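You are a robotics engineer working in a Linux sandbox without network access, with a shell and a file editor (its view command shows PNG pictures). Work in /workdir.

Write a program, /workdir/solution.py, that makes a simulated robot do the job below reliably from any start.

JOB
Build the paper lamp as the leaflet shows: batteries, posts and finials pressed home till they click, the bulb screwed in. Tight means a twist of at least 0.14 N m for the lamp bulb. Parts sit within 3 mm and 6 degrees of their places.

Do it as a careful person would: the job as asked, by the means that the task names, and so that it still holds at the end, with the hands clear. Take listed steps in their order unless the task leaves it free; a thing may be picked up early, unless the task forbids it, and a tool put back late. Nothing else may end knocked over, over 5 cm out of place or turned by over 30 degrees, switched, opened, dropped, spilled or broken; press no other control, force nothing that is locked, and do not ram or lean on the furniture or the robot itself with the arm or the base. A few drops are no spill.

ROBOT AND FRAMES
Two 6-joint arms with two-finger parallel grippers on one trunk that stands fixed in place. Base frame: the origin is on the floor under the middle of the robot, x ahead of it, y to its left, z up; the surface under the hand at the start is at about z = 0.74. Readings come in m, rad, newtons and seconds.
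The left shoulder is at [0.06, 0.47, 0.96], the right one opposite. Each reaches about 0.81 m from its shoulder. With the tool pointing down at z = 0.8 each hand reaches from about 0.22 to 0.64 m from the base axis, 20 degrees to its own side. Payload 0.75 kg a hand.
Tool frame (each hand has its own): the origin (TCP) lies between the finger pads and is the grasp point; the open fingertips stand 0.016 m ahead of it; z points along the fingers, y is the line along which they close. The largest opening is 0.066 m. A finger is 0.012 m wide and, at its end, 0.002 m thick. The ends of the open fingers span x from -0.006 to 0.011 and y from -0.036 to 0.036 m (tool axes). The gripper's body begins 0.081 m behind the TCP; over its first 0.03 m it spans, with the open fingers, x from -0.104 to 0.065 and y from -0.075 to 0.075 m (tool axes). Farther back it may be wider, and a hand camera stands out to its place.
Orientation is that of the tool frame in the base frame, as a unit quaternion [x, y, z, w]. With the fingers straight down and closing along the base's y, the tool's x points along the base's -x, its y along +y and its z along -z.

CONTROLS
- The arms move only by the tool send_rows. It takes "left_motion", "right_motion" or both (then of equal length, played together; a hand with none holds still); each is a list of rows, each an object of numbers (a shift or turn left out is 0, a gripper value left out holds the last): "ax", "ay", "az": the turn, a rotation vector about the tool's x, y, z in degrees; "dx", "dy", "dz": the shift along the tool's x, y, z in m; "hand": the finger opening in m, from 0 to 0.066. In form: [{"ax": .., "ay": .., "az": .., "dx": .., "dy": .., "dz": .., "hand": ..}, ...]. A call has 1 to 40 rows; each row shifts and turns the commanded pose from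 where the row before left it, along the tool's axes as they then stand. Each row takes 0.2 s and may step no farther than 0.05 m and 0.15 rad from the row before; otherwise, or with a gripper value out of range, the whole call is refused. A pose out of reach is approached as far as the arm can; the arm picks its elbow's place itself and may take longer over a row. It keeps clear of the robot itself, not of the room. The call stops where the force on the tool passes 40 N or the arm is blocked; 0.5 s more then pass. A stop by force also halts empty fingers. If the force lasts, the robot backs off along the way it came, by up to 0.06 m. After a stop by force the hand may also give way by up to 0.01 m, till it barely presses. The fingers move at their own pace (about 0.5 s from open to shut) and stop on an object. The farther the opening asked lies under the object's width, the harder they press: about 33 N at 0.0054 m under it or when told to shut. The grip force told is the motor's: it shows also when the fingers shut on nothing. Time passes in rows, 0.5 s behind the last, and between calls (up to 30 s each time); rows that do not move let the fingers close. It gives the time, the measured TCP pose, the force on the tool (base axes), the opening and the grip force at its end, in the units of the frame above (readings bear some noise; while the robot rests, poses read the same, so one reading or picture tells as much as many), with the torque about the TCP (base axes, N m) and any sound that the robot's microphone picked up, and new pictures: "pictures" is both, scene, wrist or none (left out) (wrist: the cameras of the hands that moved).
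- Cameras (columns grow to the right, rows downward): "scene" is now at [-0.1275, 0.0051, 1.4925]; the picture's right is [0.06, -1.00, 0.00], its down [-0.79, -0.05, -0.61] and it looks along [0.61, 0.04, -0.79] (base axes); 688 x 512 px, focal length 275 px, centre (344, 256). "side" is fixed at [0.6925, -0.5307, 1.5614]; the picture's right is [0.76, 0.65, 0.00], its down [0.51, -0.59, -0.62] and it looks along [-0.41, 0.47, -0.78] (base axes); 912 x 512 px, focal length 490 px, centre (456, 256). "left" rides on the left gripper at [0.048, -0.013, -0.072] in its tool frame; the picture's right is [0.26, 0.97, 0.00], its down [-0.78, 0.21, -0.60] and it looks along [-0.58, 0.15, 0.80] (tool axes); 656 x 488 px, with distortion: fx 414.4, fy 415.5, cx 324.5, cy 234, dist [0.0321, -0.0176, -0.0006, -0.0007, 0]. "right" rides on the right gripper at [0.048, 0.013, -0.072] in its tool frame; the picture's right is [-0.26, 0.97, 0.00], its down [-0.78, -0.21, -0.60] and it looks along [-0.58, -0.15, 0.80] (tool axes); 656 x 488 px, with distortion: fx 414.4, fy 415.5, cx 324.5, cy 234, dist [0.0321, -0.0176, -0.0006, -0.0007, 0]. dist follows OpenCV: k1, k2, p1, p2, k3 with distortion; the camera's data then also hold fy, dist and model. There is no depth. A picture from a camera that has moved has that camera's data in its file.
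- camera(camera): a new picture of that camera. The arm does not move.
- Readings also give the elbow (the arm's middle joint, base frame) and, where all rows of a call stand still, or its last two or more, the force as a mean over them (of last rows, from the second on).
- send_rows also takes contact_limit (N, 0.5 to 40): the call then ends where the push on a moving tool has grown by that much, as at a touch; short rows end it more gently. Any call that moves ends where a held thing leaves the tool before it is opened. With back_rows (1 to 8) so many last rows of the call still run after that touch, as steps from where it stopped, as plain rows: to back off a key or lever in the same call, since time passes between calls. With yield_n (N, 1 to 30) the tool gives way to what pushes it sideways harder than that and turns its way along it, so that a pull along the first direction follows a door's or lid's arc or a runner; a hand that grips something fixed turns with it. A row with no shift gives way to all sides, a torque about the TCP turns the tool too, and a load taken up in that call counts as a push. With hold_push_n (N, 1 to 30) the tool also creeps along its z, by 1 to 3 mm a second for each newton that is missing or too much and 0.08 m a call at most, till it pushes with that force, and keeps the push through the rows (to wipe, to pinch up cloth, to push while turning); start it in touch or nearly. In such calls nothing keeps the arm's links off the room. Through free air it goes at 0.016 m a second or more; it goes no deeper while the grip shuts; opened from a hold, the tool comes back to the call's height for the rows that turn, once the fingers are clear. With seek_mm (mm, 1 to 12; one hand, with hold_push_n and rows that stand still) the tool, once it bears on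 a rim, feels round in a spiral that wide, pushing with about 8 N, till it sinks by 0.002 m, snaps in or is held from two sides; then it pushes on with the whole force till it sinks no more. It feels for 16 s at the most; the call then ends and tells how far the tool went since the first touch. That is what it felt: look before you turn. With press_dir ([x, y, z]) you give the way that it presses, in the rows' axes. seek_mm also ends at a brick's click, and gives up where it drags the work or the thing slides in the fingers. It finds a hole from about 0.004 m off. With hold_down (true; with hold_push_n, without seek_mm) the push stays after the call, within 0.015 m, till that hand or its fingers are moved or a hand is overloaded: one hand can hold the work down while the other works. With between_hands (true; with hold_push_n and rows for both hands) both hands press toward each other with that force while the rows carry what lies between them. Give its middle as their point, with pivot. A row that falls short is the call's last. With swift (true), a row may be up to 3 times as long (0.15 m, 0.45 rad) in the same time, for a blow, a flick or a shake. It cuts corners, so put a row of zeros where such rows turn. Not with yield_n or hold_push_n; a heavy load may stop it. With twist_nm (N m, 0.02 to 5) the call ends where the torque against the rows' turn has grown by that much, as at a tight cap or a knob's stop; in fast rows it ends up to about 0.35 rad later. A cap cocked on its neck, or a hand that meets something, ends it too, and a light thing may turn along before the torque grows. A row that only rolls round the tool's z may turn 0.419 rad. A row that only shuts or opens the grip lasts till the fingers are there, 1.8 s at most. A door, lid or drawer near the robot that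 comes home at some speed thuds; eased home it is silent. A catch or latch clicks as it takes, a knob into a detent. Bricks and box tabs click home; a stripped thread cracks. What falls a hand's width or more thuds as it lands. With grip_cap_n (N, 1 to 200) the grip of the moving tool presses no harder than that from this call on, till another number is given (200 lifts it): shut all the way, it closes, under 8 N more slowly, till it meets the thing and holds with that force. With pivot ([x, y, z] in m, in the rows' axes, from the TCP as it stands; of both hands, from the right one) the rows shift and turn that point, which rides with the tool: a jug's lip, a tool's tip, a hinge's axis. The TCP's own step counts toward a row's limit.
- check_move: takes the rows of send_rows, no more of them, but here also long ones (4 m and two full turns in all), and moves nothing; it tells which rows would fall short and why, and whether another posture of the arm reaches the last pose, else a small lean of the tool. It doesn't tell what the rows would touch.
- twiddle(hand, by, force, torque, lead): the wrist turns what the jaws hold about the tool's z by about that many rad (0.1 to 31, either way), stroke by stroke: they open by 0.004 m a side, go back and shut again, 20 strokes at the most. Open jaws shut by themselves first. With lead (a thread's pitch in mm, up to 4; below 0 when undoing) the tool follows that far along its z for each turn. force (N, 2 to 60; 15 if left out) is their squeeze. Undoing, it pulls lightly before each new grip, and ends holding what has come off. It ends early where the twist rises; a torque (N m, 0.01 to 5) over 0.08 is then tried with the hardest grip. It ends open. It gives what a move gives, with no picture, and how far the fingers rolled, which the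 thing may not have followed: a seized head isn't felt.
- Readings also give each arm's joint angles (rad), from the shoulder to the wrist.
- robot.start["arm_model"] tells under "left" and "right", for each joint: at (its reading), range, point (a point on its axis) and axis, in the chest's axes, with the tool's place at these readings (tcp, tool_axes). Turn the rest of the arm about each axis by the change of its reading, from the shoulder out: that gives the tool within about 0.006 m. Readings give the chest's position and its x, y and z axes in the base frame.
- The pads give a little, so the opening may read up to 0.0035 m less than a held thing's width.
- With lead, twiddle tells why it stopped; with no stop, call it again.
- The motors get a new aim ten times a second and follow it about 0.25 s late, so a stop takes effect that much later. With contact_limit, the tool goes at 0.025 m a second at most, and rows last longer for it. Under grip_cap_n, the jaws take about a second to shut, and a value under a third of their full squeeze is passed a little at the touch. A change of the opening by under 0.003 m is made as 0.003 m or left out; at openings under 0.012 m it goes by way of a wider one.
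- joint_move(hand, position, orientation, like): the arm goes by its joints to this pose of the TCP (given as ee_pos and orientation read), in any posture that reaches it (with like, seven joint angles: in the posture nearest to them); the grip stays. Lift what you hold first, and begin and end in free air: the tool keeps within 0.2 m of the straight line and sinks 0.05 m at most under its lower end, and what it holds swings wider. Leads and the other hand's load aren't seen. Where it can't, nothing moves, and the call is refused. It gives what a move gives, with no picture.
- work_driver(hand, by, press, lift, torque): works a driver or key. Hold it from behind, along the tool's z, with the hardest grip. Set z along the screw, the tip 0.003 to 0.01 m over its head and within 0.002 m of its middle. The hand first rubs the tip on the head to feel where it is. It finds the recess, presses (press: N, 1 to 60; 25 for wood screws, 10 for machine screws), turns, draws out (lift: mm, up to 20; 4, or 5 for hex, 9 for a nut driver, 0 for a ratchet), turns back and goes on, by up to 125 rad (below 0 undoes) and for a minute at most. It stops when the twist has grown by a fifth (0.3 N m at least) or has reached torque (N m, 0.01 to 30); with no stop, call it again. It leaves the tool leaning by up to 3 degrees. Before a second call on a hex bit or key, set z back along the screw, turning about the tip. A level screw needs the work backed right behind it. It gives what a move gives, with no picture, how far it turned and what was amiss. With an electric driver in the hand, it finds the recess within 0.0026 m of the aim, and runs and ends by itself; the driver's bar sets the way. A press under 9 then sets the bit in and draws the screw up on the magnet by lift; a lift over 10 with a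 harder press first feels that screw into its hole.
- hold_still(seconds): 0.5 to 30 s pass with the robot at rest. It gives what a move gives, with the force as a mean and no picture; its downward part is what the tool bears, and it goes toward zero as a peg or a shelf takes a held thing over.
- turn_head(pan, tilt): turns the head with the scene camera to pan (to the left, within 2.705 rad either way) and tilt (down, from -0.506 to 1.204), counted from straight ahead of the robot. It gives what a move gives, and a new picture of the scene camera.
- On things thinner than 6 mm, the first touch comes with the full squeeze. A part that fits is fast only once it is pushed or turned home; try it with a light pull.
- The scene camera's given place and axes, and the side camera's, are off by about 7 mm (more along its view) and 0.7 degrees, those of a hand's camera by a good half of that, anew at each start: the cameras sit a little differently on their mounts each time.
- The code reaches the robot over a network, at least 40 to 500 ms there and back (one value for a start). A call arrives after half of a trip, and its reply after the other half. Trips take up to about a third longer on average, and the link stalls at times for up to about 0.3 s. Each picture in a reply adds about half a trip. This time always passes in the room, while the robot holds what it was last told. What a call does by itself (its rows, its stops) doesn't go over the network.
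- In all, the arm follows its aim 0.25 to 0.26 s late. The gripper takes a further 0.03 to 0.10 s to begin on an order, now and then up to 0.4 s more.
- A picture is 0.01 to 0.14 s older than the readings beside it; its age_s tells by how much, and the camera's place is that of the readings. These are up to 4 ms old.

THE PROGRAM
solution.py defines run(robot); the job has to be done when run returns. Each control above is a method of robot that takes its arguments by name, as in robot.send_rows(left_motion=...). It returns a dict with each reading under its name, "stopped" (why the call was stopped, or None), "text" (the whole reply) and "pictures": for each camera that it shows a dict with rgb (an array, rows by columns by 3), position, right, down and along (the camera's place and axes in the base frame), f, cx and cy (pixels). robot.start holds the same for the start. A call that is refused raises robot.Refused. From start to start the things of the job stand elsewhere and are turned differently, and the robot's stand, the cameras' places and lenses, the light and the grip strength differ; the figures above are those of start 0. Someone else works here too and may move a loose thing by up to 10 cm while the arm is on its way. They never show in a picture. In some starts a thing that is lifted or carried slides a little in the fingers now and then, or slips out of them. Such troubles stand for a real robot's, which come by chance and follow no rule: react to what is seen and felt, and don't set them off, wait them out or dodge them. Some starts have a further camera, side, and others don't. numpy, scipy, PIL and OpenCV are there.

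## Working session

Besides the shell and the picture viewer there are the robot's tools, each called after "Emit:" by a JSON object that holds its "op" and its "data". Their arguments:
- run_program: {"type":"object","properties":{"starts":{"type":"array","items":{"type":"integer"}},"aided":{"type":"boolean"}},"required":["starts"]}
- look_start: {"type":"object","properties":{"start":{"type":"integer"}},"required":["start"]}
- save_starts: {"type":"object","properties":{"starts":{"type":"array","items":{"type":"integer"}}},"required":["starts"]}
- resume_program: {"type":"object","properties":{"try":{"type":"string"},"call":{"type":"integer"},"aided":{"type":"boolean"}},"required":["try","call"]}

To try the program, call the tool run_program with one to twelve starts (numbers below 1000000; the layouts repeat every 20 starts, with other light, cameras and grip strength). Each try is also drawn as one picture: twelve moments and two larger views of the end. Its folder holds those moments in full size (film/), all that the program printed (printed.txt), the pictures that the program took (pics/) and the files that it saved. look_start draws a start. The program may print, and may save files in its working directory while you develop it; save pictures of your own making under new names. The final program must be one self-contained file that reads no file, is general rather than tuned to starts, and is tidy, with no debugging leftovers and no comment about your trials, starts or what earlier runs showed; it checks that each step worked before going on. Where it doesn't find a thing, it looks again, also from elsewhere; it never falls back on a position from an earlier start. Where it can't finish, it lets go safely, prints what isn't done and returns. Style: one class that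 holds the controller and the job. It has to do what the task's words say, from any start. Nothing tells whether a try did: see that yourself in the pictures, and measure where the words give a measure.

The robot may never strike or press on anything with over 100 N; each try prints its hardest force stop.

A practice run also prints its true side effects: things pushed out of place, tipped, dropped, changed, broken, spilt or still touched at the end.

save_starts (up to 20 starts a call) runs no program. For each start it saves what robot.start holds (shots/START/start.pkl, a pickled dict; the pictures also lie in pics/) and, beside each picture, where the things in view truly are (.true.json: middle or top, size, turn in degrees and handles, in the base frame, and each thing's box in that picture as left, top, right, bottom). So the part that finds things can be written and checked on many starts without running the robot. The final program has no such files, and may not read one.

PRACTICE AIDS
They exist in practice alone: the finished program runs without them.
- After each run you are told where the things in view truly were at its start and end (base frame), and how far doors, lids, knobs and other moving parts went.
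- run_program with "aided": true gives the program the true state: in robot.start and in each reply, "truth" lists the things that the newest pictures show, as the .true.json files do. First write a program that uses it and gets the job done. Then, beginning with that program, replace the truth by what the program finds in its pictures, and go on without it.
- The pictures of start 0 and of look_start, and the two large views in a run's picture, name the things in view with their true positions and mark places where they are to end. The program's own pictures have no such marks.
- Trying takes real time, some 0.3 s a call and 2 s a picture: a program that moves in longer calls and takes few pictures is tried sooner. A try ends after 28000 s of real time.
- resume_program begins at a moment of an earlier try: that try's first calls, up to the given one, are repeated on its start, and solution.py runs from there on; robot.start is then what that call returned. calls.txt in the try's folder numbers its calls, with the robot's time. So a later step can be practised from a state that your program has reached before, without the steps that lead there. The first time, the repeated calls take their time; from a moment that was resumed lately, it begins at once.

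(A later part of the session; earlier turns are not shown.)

```bash
cd /workdir; cat src/vision.py src/model.py
```

```text
# ---------------------------------------------------------------- solid models and their edges in pictures

# Each material's colour beside the mat's (log red/blue, log green excess, log brightness), and how far it strays.
MATERIALS = {
    'any': ((0.43, 0.01, -0.2), (0.4, 0.1, 0.6)),
    'mat': ((0.0, 0.0, 0.0), (0.06, 0.02, 0.3)),
    'table': ((0.25, 0.06, 0.23), (0.08, 0.05, 0.28)),
    'wood': ((0.74, -0.07, -0.66), (0.26, 0.03, 0.35)),
    'pine': ((0.77, 0.05, -0.55), (0.17, 0.03, 0.38)),
    'hole': ((0.95, -0.08, -1.75), (0.35, 0.07, 0.6)),
    'white': ((0.34, 0.02, 0.3), (0.08, 0.018, 0.3)),
    'paper': ((0.52, 0.04, -0.15), (0.12, 0.03, 0.45)),
    'brass': ((1.15, 0.28, -0.55), (0.45, 0.12, 0.45)),
    'label': ((0.93, 0.2, -0.08), (0.17, 0.06, 0.22)),
    'green': ((-0.03, 0.52, -0.5), (0.13, 0.15, 0.3)),
    'copper': ((1.0, 0.1, -0.5), (0.38, 0.08, 0.45)),
    'steel': ((0.3, 0.01, -0.45), (0.12, 0.03, 0.5)),
    'finger': ((0.29, 0.0, -1.2), (0.12, 0.03, 0.38)),
}
MATERIAL = {name: i for i, name in enumerate(MATERIALS)}
COLOUR, SPREAD = (np.array(part) for part in zip(*MATERIALS.values()))


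def loft(rings, material, traced=True, spacing=0.00213):
    """A convex solid through a stack of like polygons, with sample points along its edges."""
    rings = np.asarray(rings, float)
    k, n = rings.shape[:2]
    ahead = np.roll(rings, -1, 1)
    normals = np.cross(ahead[1:] - rings[:-1], rings[1:] - ahead[:-1]).reshape(-1, 3)
    anchors = ((rings[:-1] + rings[1:] + ahead[:-1] + ahead[1:]) / 4).reshape(-1, 3)
    caps = [np.cross(rings[j] - rings[j].mean(0), ahead[j] - rings[j].mean(0)).sum(0) for j in (0, -1)]
    normals, anchors = np.vstack([normals, caps]), np.vstack([anchors, rings[[0, -1]].mean(1)])
    normals *= np.sign(((anchors - rings.mean((0, 1))) * normals).sum(1))[:, None]
    normals /= np.linalg.norm(normals, axis=1)[:, None]
    planes = np.c_[normals, -(normals * anchors).sum(1)]
    sides = np.arange((k - 1) * n).reshape(k - 1, n)
    stack = np.vstack([np.full(n, sides.size), sides, np.full(n, sides.size + 1)])
    first = np.r_[np.roll(sides, 1, 1).ravel(), stack[:-1].ravel()]
    second = np.r_[sides.ravel(), stack[1:].ravel()]
    start = np.vstack([rings[:-1].reshape(-1, 3), rings.reshape(-1, 3)])
    span = np.vstack([rings[1:].reshape(-1, 3), ahead.reshape(-1, 3)]) - start
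    length = np.linalg.norm(span, axis=1)
    count = np.ceil(length / spacing).astype(int) * traced
    edge = np.repeat(np.arange(len(count)), count)
    part = (np.arange(len(edge)) - (np.cumsum(count) - count)[edge] + 0.5) / count[edge]
    return Record(planes=planes, corners=rings.reshape(-1, 3), material=MATERIAL[material],
                  points=start[edge] + part[:, None] * span[edge], steps=span[edge] / count[edge, None],
                  faces=np.stack([planes[first[edge]], planes[second[edge]]], 1))


def rectangle(x0, x1, y0, y1, z):
    return [(x0, y0, z), (x1, y0, z), (x1, y1, z), (x0, y1, z)]


def block(x, y, sx, sy, z0, z1, material, **options):
    return loft([rectangle(x - sx / 2, x + sx / 2, y - sy / 2, y + sy / 2, z) for z in (z0, z1)], material, **options)


def lathe(x, y, profile, material, sides=24, **options):
    """A convex solid of revolution from (radius, height) pairs."""
    turn = np.arange(sides) * 2 * np.pi / sides
    grow = 2 / (1 + np.cos(np.pi / sides))
    return loft([np.c_[x + grow * r * np.cos(turn), y + grow * r * np.sin(turn), np.full(sides, z)]
                 for r, z in profile], material, **options)


def shape(solids):
    faces = np.concatenate([s.faces for s in solids])
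    return Record(solids=solids, points=np.concatenate([s.points for s in solids]), faces=faces,
                  steps=np.concatenate([s.steps for s in solids]),
                  crease=(faces[:, 0, :3] * faces[:, 1, :3]).sum(1) < 0.8)


def node(T=None, parent=None, model=None):
    """A frame that rides on another, and the rigid thing that it carries."""
    return Record(T=np.eye(4) if T is None else T, parent=parent, model=model, slot=None)


def placed(frame):
    return frame.T if frame.parent is None else placed(frame.parent) @ frame.T


def among(thing, things):
    return any(thing is other for other in things)


def rides_on(frame, carrier):
    return frame is not None and (frame is carrier or rides_on(frame.parent, carrier))


def make_view(picture, camera):
    """A picture freed of distortion, with the frame of its camera."""
    rgb = picture['rgb'].astype(np.float32)
    K = np.array([[picture['f'], 0, picture['cx']], [0, picture.get('fy', picture['f']), picture['cy']], [0, 0, 1]])
    K[:2, 2] -= 0.5
    if 'dist' in picture:
        maps = cv2.initUndistortRectifyMap(K, np.asarray(picture['dist'], float), None, K, rgb.shape[1::-1], cv2.CV_32FC1)
        rgb = cv2.remap(rgb, *maps, cv2.INTER_CUBIC, borderMode=cv2.BORDER_REPLICATE).clip(0, 255)
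    r, g, b = np.log(cv2.GaussianBlur(rgb, (0, 0), 0.9) + 6).transpose(2, 0, 1)
    return Record(rgb=rgb, tone=np.dstack([r - b, g - (r + b) / 2, (r + g + b) / 3]), camera=camera,
                  f=K.diagonal()[:2].copy(), centre=K[:2, 2], size=np.array(rgb.shape[1::-1]))


def pixels(view, points):
    """Pixel places of points that are given in the camera's frame."""
    return points[..., :2] / np.maximum(points[..., 2:], 1e-4) * view.f + view.centre


def cast(view, bodies, uv):
    """Depth, material, face normal and body number of what the model shows at these pixels."""
    rays = np.c_[(uv - view.centre) / view.f, np.ones(len(uv))]
    depth, material = np.full(len(uv), 9.0), np.zeros(len(uv), int)
    normal, owner = np.zeros((len(uv), 3)), np.full(len(uv), -1)
    to_camera = inverse(placed(view.camera))
    u, v = uv[:, 0].copy(), uv[:, 1].copy()
    for number, body in enumerate(bodies):
        T = to_camera @ placed(body)
        for solid in body.model.solids:
            corners = apply(T, solid.corners)
            if corners[:, 2].max() < 0.005:
                continue
            if corners[:, 2].min() < 0.005:
                near = np.arange(len(uv))
            else:
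                outline = pixels(view, corners)
                low, high = outline.min(0), outline.max(0)
                if (high < 0).any() or (low > view.size).any():
                    continue
                near = np.flatnonzero((u >= low[0]) & (u <= high[0]) & (v >= low[1]) & (v <= high[1]))
            if not len(near):
                continue
            n = solid.planes[:, :3] @ T[:3, :3].T
            slope = rays[near] @ n.T
            reach = (n @ T[:3, 3] - solid.planes[:, 3]) / np.where(np.abs(slope) < 1e-12, 1e-12, slope)
            entries = np.where(slope < 0, reach, -9.0)
            face = entries.argmax(1)
            entry = entries[np.arange(len(near)), face]
            hit = (entry < np.where(slope < 0, 9.0, reach).min(1)) & (entry > 0) & (entry < depth[near])
            near = near[hit]
            depth[near], material[near], normal[near], owner[near] = entry[hit], solid.material, n[face[hit]], number
    return depth, material, normal, owner


def edges(view, bodies, traced):
    """The edges of the traced bodies that the view should show, with the material on either side."""
    to_camera = inverse(placed(view.camera))
    found = [[np.zeros((0, *size), kind) for size, kind in (((), int), ((3,), float), ((3,), float), ((2,), float), ((2,), float))]]
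    for number, body in enumerate(bodies):
        if not among(body, traced):
            continue
        T, model = to_camera @ placed(body), body.model
        front = model.faces @ np.r_[inverse(T)[:3, 3], 1] > 0
        index = np.flatnonzero((front[:, 0] != front[:, 1]) | (front[:, 0] & model.crease))
        points = apply(T, model.points[index])
        uv = pixels(view, points)
        along = pixels(view, points + model.steps[index] @ T[:3, :3].T) - uv
        keep = (points[:, 2] > 0.02) & (uv > 5).all(1) & (uv < view.size - 6).all(1) & (np.hypot(*along.T) > 0.25)
        found.append([a[keep] for a in (np.full(len(index), number), model.points[index], points, uv, along)])
    body, local, points, uv, along = (np.concatenate(part) for part in zip(*found))
    length = np.hypot(*along.T)
    normal = np.c_[-along[:, 1], along[:, 0]] / length[:, None]
    shifts = (0, 1.5, -1.5, 3.5, -3.5)
    depth, material, face, owner = (a.reshape(len(shifts), len(uv), *a.shape[1:]) for a in
                                    cast(view, bodies, np.vstack([uv + s * normal for s in shifts])))
    z = points[:, 2]
    bend = (face[1] * face[2]).sum(1) < 0.75
    differs = material[1] != material[2]
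    hidden = (owner[1:] != body) & (depth[1:] < z - 0.012)
    keep = (depth[0] > z - 0.0008) & ~hidden.any(0) & (differs | bend | (np.abs(depth[1] - depth[2]) > 0.008))
    keep &= (owner[1] == body) | (owner[2] == body)
    wide = (material[3] == material[1]) & (material[4] == material[2])
    weight = np.minimum(length / 4, 1.0) * np.where(differs, 1.0, 0.4) * np.where(wide, 1.0, 0.5)
    gap = COLOUR[material[1]] - COLOUR[material[2]]
    probe = gap / (SPREAD[material[1]] ** 2 + SPREAD[material[2]] ** 2)
    probe /= np.maximum((probe * gap).sum(1), 1e-9)[:, None]
    blind = (material[1:3] == MATERIAL['any']).any(0)
    return Record(view=view, bodies=bodies, body=body[keep], local=local[keep], normal=normal[keep],
                  weight=weight[keep], probe=probe[keep], differs=differs[keep], blind=blind[keep])


def project(seen, free):
    """Where the edge points fall in the picture, and how they move with each free frame."""
    view = seen.view
    world = np.zeros((len(seen.body), 3))
    for number in np.unique(seen.body):
        world[seen.body == number] = apply(placed(seen.bodies[number]), seen.local[seen.body == number])
    C = placed(view.camera)
    points = apply(inverse(C), world)
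    z = np.maximum(points[:, 2], 1e-3)
    lens = (C[:3, :2].T[None] - (points[:, :2] / z[:, None])[:, :, None] * C[:3, 2]) * (view.f / z[:, None])[:, :, None]
    J = np.zeros((len(z), 2, 6 * len(free)))
    for k, frame in enumerate(free):
        sign = np.array([rides_on(b, frame) for b in seen.bodies], float)[seen.body] - rides_on(view.camera, frame)
        F = placed(frame)
        J[:, :, 6 * k:6 * k + 3] = lens @ F[:3, :3]
        J[:, :, 6 * k + 3:6 * k + 6] = np.cross((world - F[:3, 3])[:, None], lens) @ F[:3, :3]
        J[:, :, 6 * k:6 * k + 6] *= sign[:, None, None]
    return pixels(view, points), J


def sample(image, uv):
    """The image at any array of pixel places."""
    flat = uv.reshape(-1, 2).astype(np.float32)
    rows = np.pad(flat, ((0, -len(flat) % 1024), (0, 0))).reshape(-1, 1024, 2)
    if not len(flat):
        return np.zeros(uv.shape[:-1] + image.shape[2:], np.float32)
    values = cv2.remap(image, rows, None, cv2.INTER_LINEAR, borderMode=cv2.BORDER_REPLICATE)
    return values.reshape(-1, *image.shape[2:])[:len(flat)].reshape(uv.shape[:-1] + image.shape[2:])


def contrast(tone, uv, seen, pick, reach):
    """How much of the expected change of colour is there across the picked edges at these places, up to 1."""
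    change = sample(tone, uv + reach * seen.normal[pick]) - sample(tone, uv - reach * seen.normal[pick])
    expected = (change * seen.probe[pick]).sum(-1)
    return np.clip(np.where(seen.blind[pick], 0.7 * np.abs(expected).clip(0, 0.8), expected), -0.3, 0.8) / 0.8


def match(seen, uv, reach):
    """For each edge point the offsets along its normal of the three best edges nearby, and their merit."""
    t = np.arange(-reach - 2.5, reach + 2.6, 0.5)
    line = uv[:, None] + t[None, :, None] * seen.normal[:, None]
    side = np.c_[seen.normal[:, 1], -seen.normal[:, 0]][:, None] * 1.2
    rgb = sum(sample(seen.view.rgb, line + k * side) for k in (-1, 0, 1)) / 3
    tone = sample(seen.view.tone, line)
    slope = np.linalg.norm(rgb[:, 3:] + rgb[:, 2:-1] - rgb[:, 1:-2] - rgb[:, :-3], axis=2)
    slope = (slope[:, 1:] + slope[:, :-1])[:, 2:-2] / 4
    level = rgb[:, 4:-4].mean(2)
    agree = ((tone[:, 8:] - tone[:, :-8]) * seen.probe[:, None]).sum(2)
    merit = np.clip((slope - 2.5) / (0.1 * level + 5), 0, 1)
    merit *= np.where(seen.differs[:, None], np.clip((agree - 0.08) / 0.35, 0.6 * seen.blind[:, None], 1), 0.8)
    before, here, after = slope[:, :-2], slope[:, 1:-1], slope[:, 2:]
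    merit = merit[:, 1:-1] * ((here > before) & (here >= after))
    merit *= np.sqrt(np.minimum(here / (0.6 * (here * (merit > 0)).max(1, keepdims=True) + 1e-6), 1))
    place = t[5:-5] + 0.25 * (before - after) / np.minimum(before - 2 * here + after, -1e-6)
    best = np.argsort(-merit, 1)[:, :3]
    return np.take_along_axis(np.where(merit > 0, place, 0), best, 1), np.take_along_axis(merit, best, 1)


def search(sights, free, covariance, rng):
    """Moves the free frames to the best match of colour edges within their uncertainty."""
    parts = []
    for seen in sights:
        pick = np.flatnonzero(seen.differs)
        uv, J = project(seen, free)
        pick = pick[np.abs(J[pick]).sum((1, 2)) > 0]
        if len(pick):
            pick = rng.choice(pick, min(len(pick), 350), replace=False, p=seen.weight[pick] / seen.weight[pick].sum())
            parts.append((seen, pick, uv[pick], J[pick]))
    if not parts:
        return
    root = np.linalg.cholesky(covariance)
    moves = np.concatenate([J @ root for *_, J in parts])
    strength, axes = np.linalg.eigh(np.einsum('nia,nib->ab', moves, moves) / len(moves))
    size = np.sqrt(np.maximum(strength, 1e-9))
    best, width = np.zeros((1, len(size))), np.ones(len(size)) * 1.3
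    for blur in (9.0, 5.0, 3.0, 2.0, 1.5):
        if blur > 2 and size.max() < 0.8 * blur:
            continue
        trials = np.vstack([best, best[rng.integers(len(best), size=500)] + rng.normal(size=(500, len(size))) * width])
        score = -0.003 * (trials ** 2).sum(1)
        for seen, pick, uv, J in parts:
            tone = cv2.GaussianBlur(seen.view.tone, (0, 0), blur / 2)
            places = uv + (trials @ (J @ root @ axes).reshape(-1, len(size)).T).reshape(len(trials), -1, 2)
            score += contrast(tone, places, seen, pick, blur).sum(1) / len(moves)
        best, width = trials[np.argsort(-score)[:6]], np.minimum(0.6 * blur / size, 0.5)
    step = root @ axes @ best[0]
    for k, frame in enumerate(free):
        frame.T = frame.T @ nudge(step[6 * k:6 * k + 6])


def fit(scenes, free, start, covariance, reaches=(6, 4, 2.5)):
    """Fits the free frames to the pictures. Each scene is (view, bodies in it, bodies whose edges count)."""
    prior = np.linalg.inv(covariance)
    for turn, reach in enumerate(reaches):
        if turn != 1:
            sights = [edges(*scene) for scene in scenes]
        rows, places, merits, weights = [], [], [], []
        for seen in sights:
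            uv, J = project(seen, free)
            place, merit = match(seen, uv, reach)
            rows.append(np.einsum('ni,nia->na', seen.normal, J))
            places.append(place), merits.append(merit), weights.append(seen.weight)
        A, place, merit, weight = (np.concatenate(part) for part in (rows, places, merits, weights))
        drift = np.concatenate([offset(T, frame.T) for T, frame in zip(start, free)])
        step, every = np.zeros(len(drift)), np.arange(len(A))
        for scale in np.geomspace(reach * 0.6, max(reach * 0.25, 0.7), 8):
            error = place - (A @ step)[:, None]
            trust = merit / (1 + (error / scale) ** 2) ** 2
            choice = trust.argmax(1)
            w = weight * trust[every, choice] * 0.25
            information = (A.T * w) @ A + prior
            step = np.linalg.solve(information, (A.T * w) @ place[every, choice] - prior @ drift)
        for k, frame in enumerate(free):
            frame.T = frame.T @ nudge(step[6 * k:6 * k + 6])
    miss = place[every, choice] - A @ step
    good = merit[every, choice] * (np.abs(miss) < 1.3)
    for seen, part in zip(sights, np.split(np.c_[miss, good], np.cumsum([len(s.body) for s in sights])[:-1])):
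        seen.miss, seen.good = part.T
    return Record(sights=sights, covariance=np.linalg.inv(information))


def support(result, bodies=None):
    """The share of these bodies' colour edges that the pictures bear out, and the amount of such edges."""
    total = found = 0.0
    for seen in result.sights:
        chosen = np.array([bodies is None or among(body, bodies) for body in seen.bodies])[seen.body]
        weight = seen.weight * chosen * seen.differs
        total, found = total + weight.sum(), found + weight @ seen.good
    return found / max(total, 1e-9), total


def unlikeness(view, uv):
    """How badly the colour at these pixels suits each material."""
    strays = (sample(view.tone, uv)[..., None, :] - view.balance - COLOUR) / SPREAD
    return (strays ** 2).sum(-1) / 2 + np.log(SPREAD).sum(1)


def surround(view, bodies, spot, radius):
    """The pixels round a spot, with what the model shows there so far."""
    middle = apply(inverse(placed(view.camera)), spot)
    steps = np.linspace(-1, 1, 56) * radius / middle[2] * view.f[0] * np.linalg.norm(middle) / middle[2]
    uv = pixels(view, middle) + np.stack(np.meshgrid(steps, steps), -1).reshape(-1, 2)
    depth, material, _, _ = cast(view, bodies, uv)
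    depth[(uv < 0).any(1) | (uv > view.size - 1).any(1)] = 0
    cost = unlikeness(view, uv)
    cost = np.minimum(cost - cost.min(1, keepdims=True), 4) / 4
    return Record(view=view, uv=uv, depth=depth, cost=cost, plain=cost[np.arange(len(uv)), material])


def explains(patch, body):
    """How many pixels of a patch a further body explains, less those against it; how many show it; how many could."""
    depth, material, _, owner = cast(patch.view, [body], patch.uv)
    shown = np.flatnonzero(depth < patch.depth)
    return (patch.plain[shown] - patch.cost[shown, material[shown]]).sum(), len(shown), (owner == 0).sum()


def climb(merit, x, steps):
    """The best place near x by a search along the axes with shrinking steps, and its merit."""
    best = merit(x)
    for scale in (1, 1, 1, 0.5, 0.5, 0.25):
        for step in np.diag(steps * scale)[steps > 0]:
            best, x = max([(best, x)] + [(merit(y), y) for y in (x + step, x - step)], key=lambda pair: pair[0])
    return x, best


# The kit's frame has its origin under the middle of the base, on top of the mat; x points away from the robot.
def box(x, y, z, sx, sy, sz, rounding=0.0):
    """A rounded box for keeping clear of: its middle, its inner half sizes and its rounding."""
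    return [x, y, z, sx / 2 - rounding, sy / 2 - rounding, sz / 2 - rounding, rounding]


def model(name, solids, boxes, rests=(), **traits):
    return Record(**vars(shape(solids)), name=name, boxes=np.array(boxes), rests=rests, **traits)


CORNERS = np.array([(1, 1), (1, -1), (-1, 1), (-1, -1)])
FLUSH = 0.0001
POST_STANDS = [(-0.155, 0.15 + 0.065 * k) for k in range(4)]
PANEL_STANDS = [(-0.16, -0.15 - 0.06 * k) for k in range(4)]
RINGS = [(-0.155, 0.07, 0.013, 0.0075, 0.012), (-0.155, 0.015, 0.013, 0.0075, 0.012), (-0.155, -0.06, 0.015, 0.0072, 0.014)]
RAILS = [(0.0, 0.178), (0.0, 0.262)]
TABLE_TOP, BASE_TOP, SOCKET_TOP, PITCH = -0.004, 0.03, 0.045, 0.06
WELLS = [(0.038, 0.018), (0.038, -0.018)]
LYING, ALL_WAYS = ry(np.pi / 2), np.arange(24) * np.pi / 12
LEAFLET = pose(ry(0.45), (0.125, 0, 0))
PLATFORM = box(-0.132, 0, 0.616, 0.6, 1.4, 0.4, 0.02)

GROUND = model('ground', [
    block(0.2, 0, 0.93, 1.1, -0.03, TABLE_TOP, 'table', traced=False),
    block(-0.07, 0, 0.34, 0.82, -0.014, 0, 'mat', spacing=0.004137),
], [box(0.2, 0, -0.1 + TABLE_TOP, 1.1, 1.6, 0.2), box(-0.07, 0, -0.05, 0.34, 0.82, 0.1), box(0, 0.6, 0.04, 0.5, 0.3, 0.1)])

HOLDERS = model('holders', [
    *(block(x, y, 0.032, 0.032, -0.002, 0.018, 'pine') for x, y in POST_STANDS),
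    *(block(x, y, 0.12, 0.016, -0.002, 0.02, 'pine') for x, y in PANEL_STANDS),
    *(block(x, y, 0.16, 0.01, -0.002, 0.012, 'pine') for x, y in RAILS),
    *(lathe(x, y, [(outer, -0.002), (outer, top)], 'pine') for x, y, outer, _, top in RINGS),
    *(lathe(x, y, [(inner, 0), (inner, top + FLUSH)], 'hole') for x, y, _, inner, top in RINGS),
], [*(box(x, y, 0.009, 0.032, 0.032, 0.018) for x, y in POST_STANDS),
    *(box(x, y, 0.01, 0.12, 0.016, 0.02) for x, y in PANEL_STANDS),
    *(box(x, y, 0.006, 0.16, 0.01, 0.012) for x, y in RAILS),
    *(box(x, y, 0, a * outer, b * outer, 2 * top, 0.003) for x, y, outer, _, top in RINGS for a, b in ((2, 1.2), (1.2, 2)))])

BASE = model('base', [
    block(0, 0, 0.152, 0.152, 0, BASE_TOP, 'wood'),
    block(0, 0, 0.162, 0.162, 0, 0.009, 'wood'),
    *(block(x, y, 0.0126, 0.0126, 0.02, BASE_TOP + FLUSH, 'hole') for x, y in CORNERS * PITCH),
    *(lathe(x, y, [(0.0074, 0.02), (0.0074, BASE_TOP + FLUSH)], 'hole') for x, y in WELLS),
    lathe(0, 0, [(0.013, 0.02), (0.013, SOCKET_TOP)], 'white'),
    lathe(0, 0, [(0.0071, 0.02), (0.0071, SOCKET_TOP + FLUSH)], 'steel'),
    block(0.0223, 0, 0.0095, 0.05, 0.02, BASE_TOP + FLUSH, 'label'),
], [box(0, 0, 0.015, 0.152, 0.152, 0.03), box(0, 0, 0.0045, 0.162, 0.162, 0.009), box(0, 0, 0.03, 0.026, 0.026, 0.03, 0.004)],
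    play=[0.001, 0.001, 0.0001, 0.0005, 0.0005, 0.005])


def rail(a, b):
    """One of the four rails that form a post's grooves, which flare at the top."""
    return loft([rectangle(a * inner, a * 0.01, b * inner, b * 0.01, z)
                 for inner, z in ((0.0028, 0.017), (0.0028, 0.14), (0.005, 0.151))], 'wood')


POST = model('post', [
    loft([rectangle(-half, half, -half, half, z) for half, z in ((0.0045, 0.0005), (0.006, 0.0025), (0.006, 0.018))], 'wood'),
    *(rail(a, b) for a, b in CORNERS),
    block(0, 0, 0.01, 0.01, 0.017, 0.151, 'wood'),
    lathe(0, 0, [(0.0039, 0.15), (0.0039, 0.1715), (0.002, 0.175)], 'wood', sides=16),
], [box(0, 0, 0.009, 0.012, 0.012, 0.018), box(0, 0, 0.084, 0.02, 0.02, 0.134), box(0, 0, 0.16, 0.008, 0.008, 0.03, 0.004)],
    play=[0.0003, 0.0003, 0.0003, 0.01, 0.01, 0.01])

PANEL = model('panel', [
    *(block(a * 0.0495, 0, 0.009, 0.005, 0, 0.134, 'wood') for a in (-1, 1)),
    *(block(0, 0, 0.104, 0.005, z, z + 0.0065, 'wood') for z in (0, 0.1275)),
    block(0, 0, 0.1, 0.002, 0.004, 0.13, 'paper', traced=False),
], [box(0, 0, 0.067, 0.108, 0.005, 0.134)], play=[0.001, 0.0005, 0.0003, 0.02, 0.001, 0.004])

BARS = [(0.0607, 0, 0.0306, 0.152), (-0.0607, 0, 0.0306, 0.152), (0, 0.0607, 0.152, 0.0306), (0, -0.0607, 0.152, 0.0306)]
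FRAME = model('frame', [
    *(block(*bar, 0, 0.012, 'wood') for bar in BARS),
    *(lathe(x, y, [(0.0047, 0.006), (0.0047, 0.012 + FLUSH)], 'hole', sides=16) for x, y in CORNERS * PITCH),
], [box(x, y, 0.006, sx, sy, 0.012) for x, y, sx, sy in BARS], play=[0.002, 0.002, 0.0002, 0.001, 0.001, 0.01])


BATTERY = model('battery', [
    lathe(0, 0, [(0.0068, 0), (0.0068, 0.0357)], 'green'),
    lathe(0, 0, [(0.0068, 0.0357), (0.0068, 0.0488)], 'copper'),
], [box(0, 0, 0.025, 0.014, 0.014, 0.05, 0.005)],
    colour='green', heart=(0, 0, 0.0185), area=0.0005, radius=0.032,
    rests=[(LYING, 0.007, ALL_WAYS), (np.eye(3), 0.0185, [0])])

BULB = model('bulb', [
    lathe(0, 0, [(0.0062, 0.001), (0.0062, 0.0136)], 'steel'),
    lathe(0, 0, [(0.0075, 0.0136), (0.0188, 0.0397), (0.0202, 0.046), (0.0196, 0.0578), (0.0139, 0.0658), (0.004, 0.07)], 'white'),
], [box(0, 0, 0.05, 0.04, 0.04, 0.04, 0.02), box(0, 0, 0.032, 0.03, 0.03, 0.03, 0.015), box(0, 0, 0.012, 0.014, 0.014, 0.024, 0.005)],
    colour='white', heart=(0, 0, 0.045), area=0.0015, radius=0.045,
    rests=[(ry(1.274), 0.0185, ALL_WAYS), (LYING, 0.02, ALL_WAYS), (np.eye(3), 0.046, [0])])

FINIAL = model('finial', [
    lathe(0, 0, [(0.0088, 0), (0.0088, 0.018), (0.006, 0.0212)], 'brass'),
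], [box(0, 0, 0.0105, 0.018, 0.018, 0.021, 0.006)],
    colour='brass', heart=(0, 0, 0.01), area=0.00035, radius=0.014,
    rests=[(np.eye(3), 0.01, [0]), (LYING, 0.009, ALL_WAYS)])

ROOF = model('roof', [
    block(0, 0, 0.088, 0.088, 0, 0.008, 'wood', traced=False),
    loft([rectangle(-half, half, -half, half, z) for half, z in ((0.049, 0.0078), (0.049, 0.0102), (0.016, 0.023))], 'wood'),
    lathe(0, 0, [(0.0079, 0.022), (0.0079, 0.041)], 'brass'),
    lathe(0, 0, [(0.0079, 0.04), (0.0099, 0.0418), (0.0099, 0.0424), (0.008, 0.044)], 'brass'),
], [box(0, 0, 0.006, 0.098, 0.098, 0.012), box(0, 0, 0.009, 0.075, 0.075, 0.018), box(0, 0, 0.012, 0.048, 0.048, 0.024),
    box(0, 0, 0.034, 0.018, 0.018, 0.02, 0.006)],
    colour='wood', heart=(0, 0, 0.012), area=0.008, radius=0.07,
    rests=[(np.eye(3), 0.012, ALL_WAYS / 4)])


STOCK = [(ROOF, 1), (BULB, 1), (BATTERY, 2), (FINIAL, 4)]
LAYOUT = [(BASE, pose()), (FRAME, shift(0, 0.22, 0.012)), *((POST, shift(x, y, 0.001)) for x, y in POST_STANDS),
          *((PANEL, pose(rx(-0.04), (x, y - 0.0005, 0))) for x, y in PANEL_STANDS)]


def finger(side):
    """A finger in the tool's frame, when the hand is shut."""
    def section(x0, x1, y0, y1, z):
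        return rectangle(x0, x1, side * y0, side * y1, z)
    tip, middle = (-0.0015, 0.0086, 0.0, 0.002, 0.0159), (-0.016, 0.0167, 0.004, 0.0198, -0.025)
    root = [(-0.017, 0.0177, 0.0035, 0.0208, -0.0249), (-0.029, 0.034, 0.003, 0.021, -0.06), (-0.029, 0.034, 0.003, 0.021, -0.08)]
    return model('finger', [loft([section(*tip), section(*middle)], 'finger', spacing=0.00113),
                            loft([section(*ring) for ring in root], 'finger', traced=False)],
                 [box(0.0025, side * 0.003, 0.01, 0.014, 0.006, 0.012), box(0.002, side * 0.007, -0.003, 0.023, 0.011, 0.014),
                  box(0.0005, side * 0.011, -0.018, 0.032, 0.016, 0.016), box(0.001, side * 0.013, -0.054, 0.056, 0.02, 0.056, 0.004)])


FINGERS = [finger(-1), finger(1)]
GRIPPER_BOXES = [box(0.002, 0, -0.097, 0.064, 0.15, 0.034), box(-0.083, 0, -0.115, 0.046, 0.046, 0.046, 0.008),
                 box(-0.045, 0, -0.125, 0.05, 0.036, 0.03), box(0, 0, -0.165, 0.07, 0.07, 0.14, 0.025),
                 box(0.048, 0, -0.081, 0.036, 0.052, 0.03, 0.008)]
GRIPPER = model('gripper', [block(x, y, 2 * (a + r), 2 * (b + r), z - c - r, z + c + r, 'finger', traced=False)
                            for x, y, z, a, b, c, r in GRIPPER_BOXES], GRIPPER_BOXES)


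# ---------------------------------------------------------------- keeping clear

def shell(boxes, spacing, margin=0.0):
    """Spheres (x, y, z, radius) that cover the skin of rounded boxes."""
    spheres = []
    for *middle, a, b, c, rounding in boxes:
        halves = np.array([a, b, c])
        counts = np.where(halves < 0.25 * spacing, 1, np.ceil(2 * halves / spacing) + 1).astype(int)
        grid = np.stack(np.meshgrid(*(np.linspace(-1, 1, n) * (n > 1) for n in counts)), -1).reshape(-1, 3)
        grid = grid[((np.abs(grid) == 1) | (counts == 1)).any(1)]
        spheres.append(np.c_[middle + grid * halves, np.full(len(grid), rounding + (halves * (counts == 1)).max() + margin)])
    return np.vstack(spheres)


def finger_skin():
    """Points on the finger that lies toward the tool's y, when the hand is shut."""
    sections = np.array([(-0.075, -0.024, 0.028, 0.003, 0.022), (-0.05, -0.028, 0.032, 0.003, 0.022),
                         (-0.025, -0.016, 0.0175, 0.004, 0.02), (0.016, -0.002, 0.009, 0.0, 0.0025)])
    points = []
    for z in (0.016, 0.011, 0.006, 0.0, -0.007, -0.015, -0.025, -0.037, -0.05, -0.065):
        x0, x1, y0, y1 = (np.interp(z, sections[:, 0], column) for column in sections[:, 1:].T)
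        points += [(x, y, z, 0.0) for x in np.linspace(x0, x1, 3 if z > -0.02 else 5) for y in (y0, y1)]
    return np.array(points)


FINGER_SKIN, GRIPPER_SKIN = finger_skin(), shell(GRIPPER_BOXES, 0.019, margin=0.004)


def fingers_skin(width):
    one = FINGER_SKIN + [0, width / 2, 0, 0]
    return np.vstack([one, one * [1, -1, 1, 1]])


def hand_boxes(T, width):
    return [(T, GRIPPER.boxes)] + [(T @ shift(0, side * width / 2, 0), one.boxes) for side, one in zip((-1, 1), FINGERS)]


def moved(T, spheres):
    return np.c_[apply(T, spheres[:, :3]), spheres[:, 3]]


def obstacles(placements):
    """Gathers pairs of a pose and its boxes for quick measuring."""
    axes = np.concatenate([np.tile(T[:3, :3], (len(boxes), 1, 1)) for T, boxes in placements])
    middle = np.vstack([apply(T, np.asarray(boxes)[:, :3]) for T, boxes in placements])
    sizes = np.vstack([np.asarray(boxes)[:, 3:] for _, boxes in placements])
    extent = np.einsum('mij,mj->mi', np.abs(axes), sizes[:, :3]) + sizes[:, 3:]
    return Record(axes=axes, origin=np.einsum('mi,mij->mj', middle, axes), half=sizes[:, :3], rounding=sizes[:, 3],
                  low=middle - extent, high=middle + extent)


def gap(spheres, things, enough=0.05):
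    """The least distance between the spheres and the obstacles, up to what is enough."""
    centres, radii = spheres[:, :3], spheres[:, 3:]
    near = ((things.low < (centres + radii).max(0) + enough) & (things.high > (centres - radii).min(0) - enough)).all(1)
    if not near.any():
        return enough
    out = np.abs(centres @ things.axes[near] - things.origin[near, None]) - things.half[near, None]
    x, y, z = out.transpose(2, 0, 1)
    outside = np.sqrt(np.maximum(x, 0) ** 2 + np.maximum(y, 0) ** 2 + np.maximum(z, 0) ** 2)
    distance = outside + np.minimum(np.maximum(np.maximum(x, y), z), 0) - things.rounding[near, None] - radii.T
    return min(distance.min(), enough)
```

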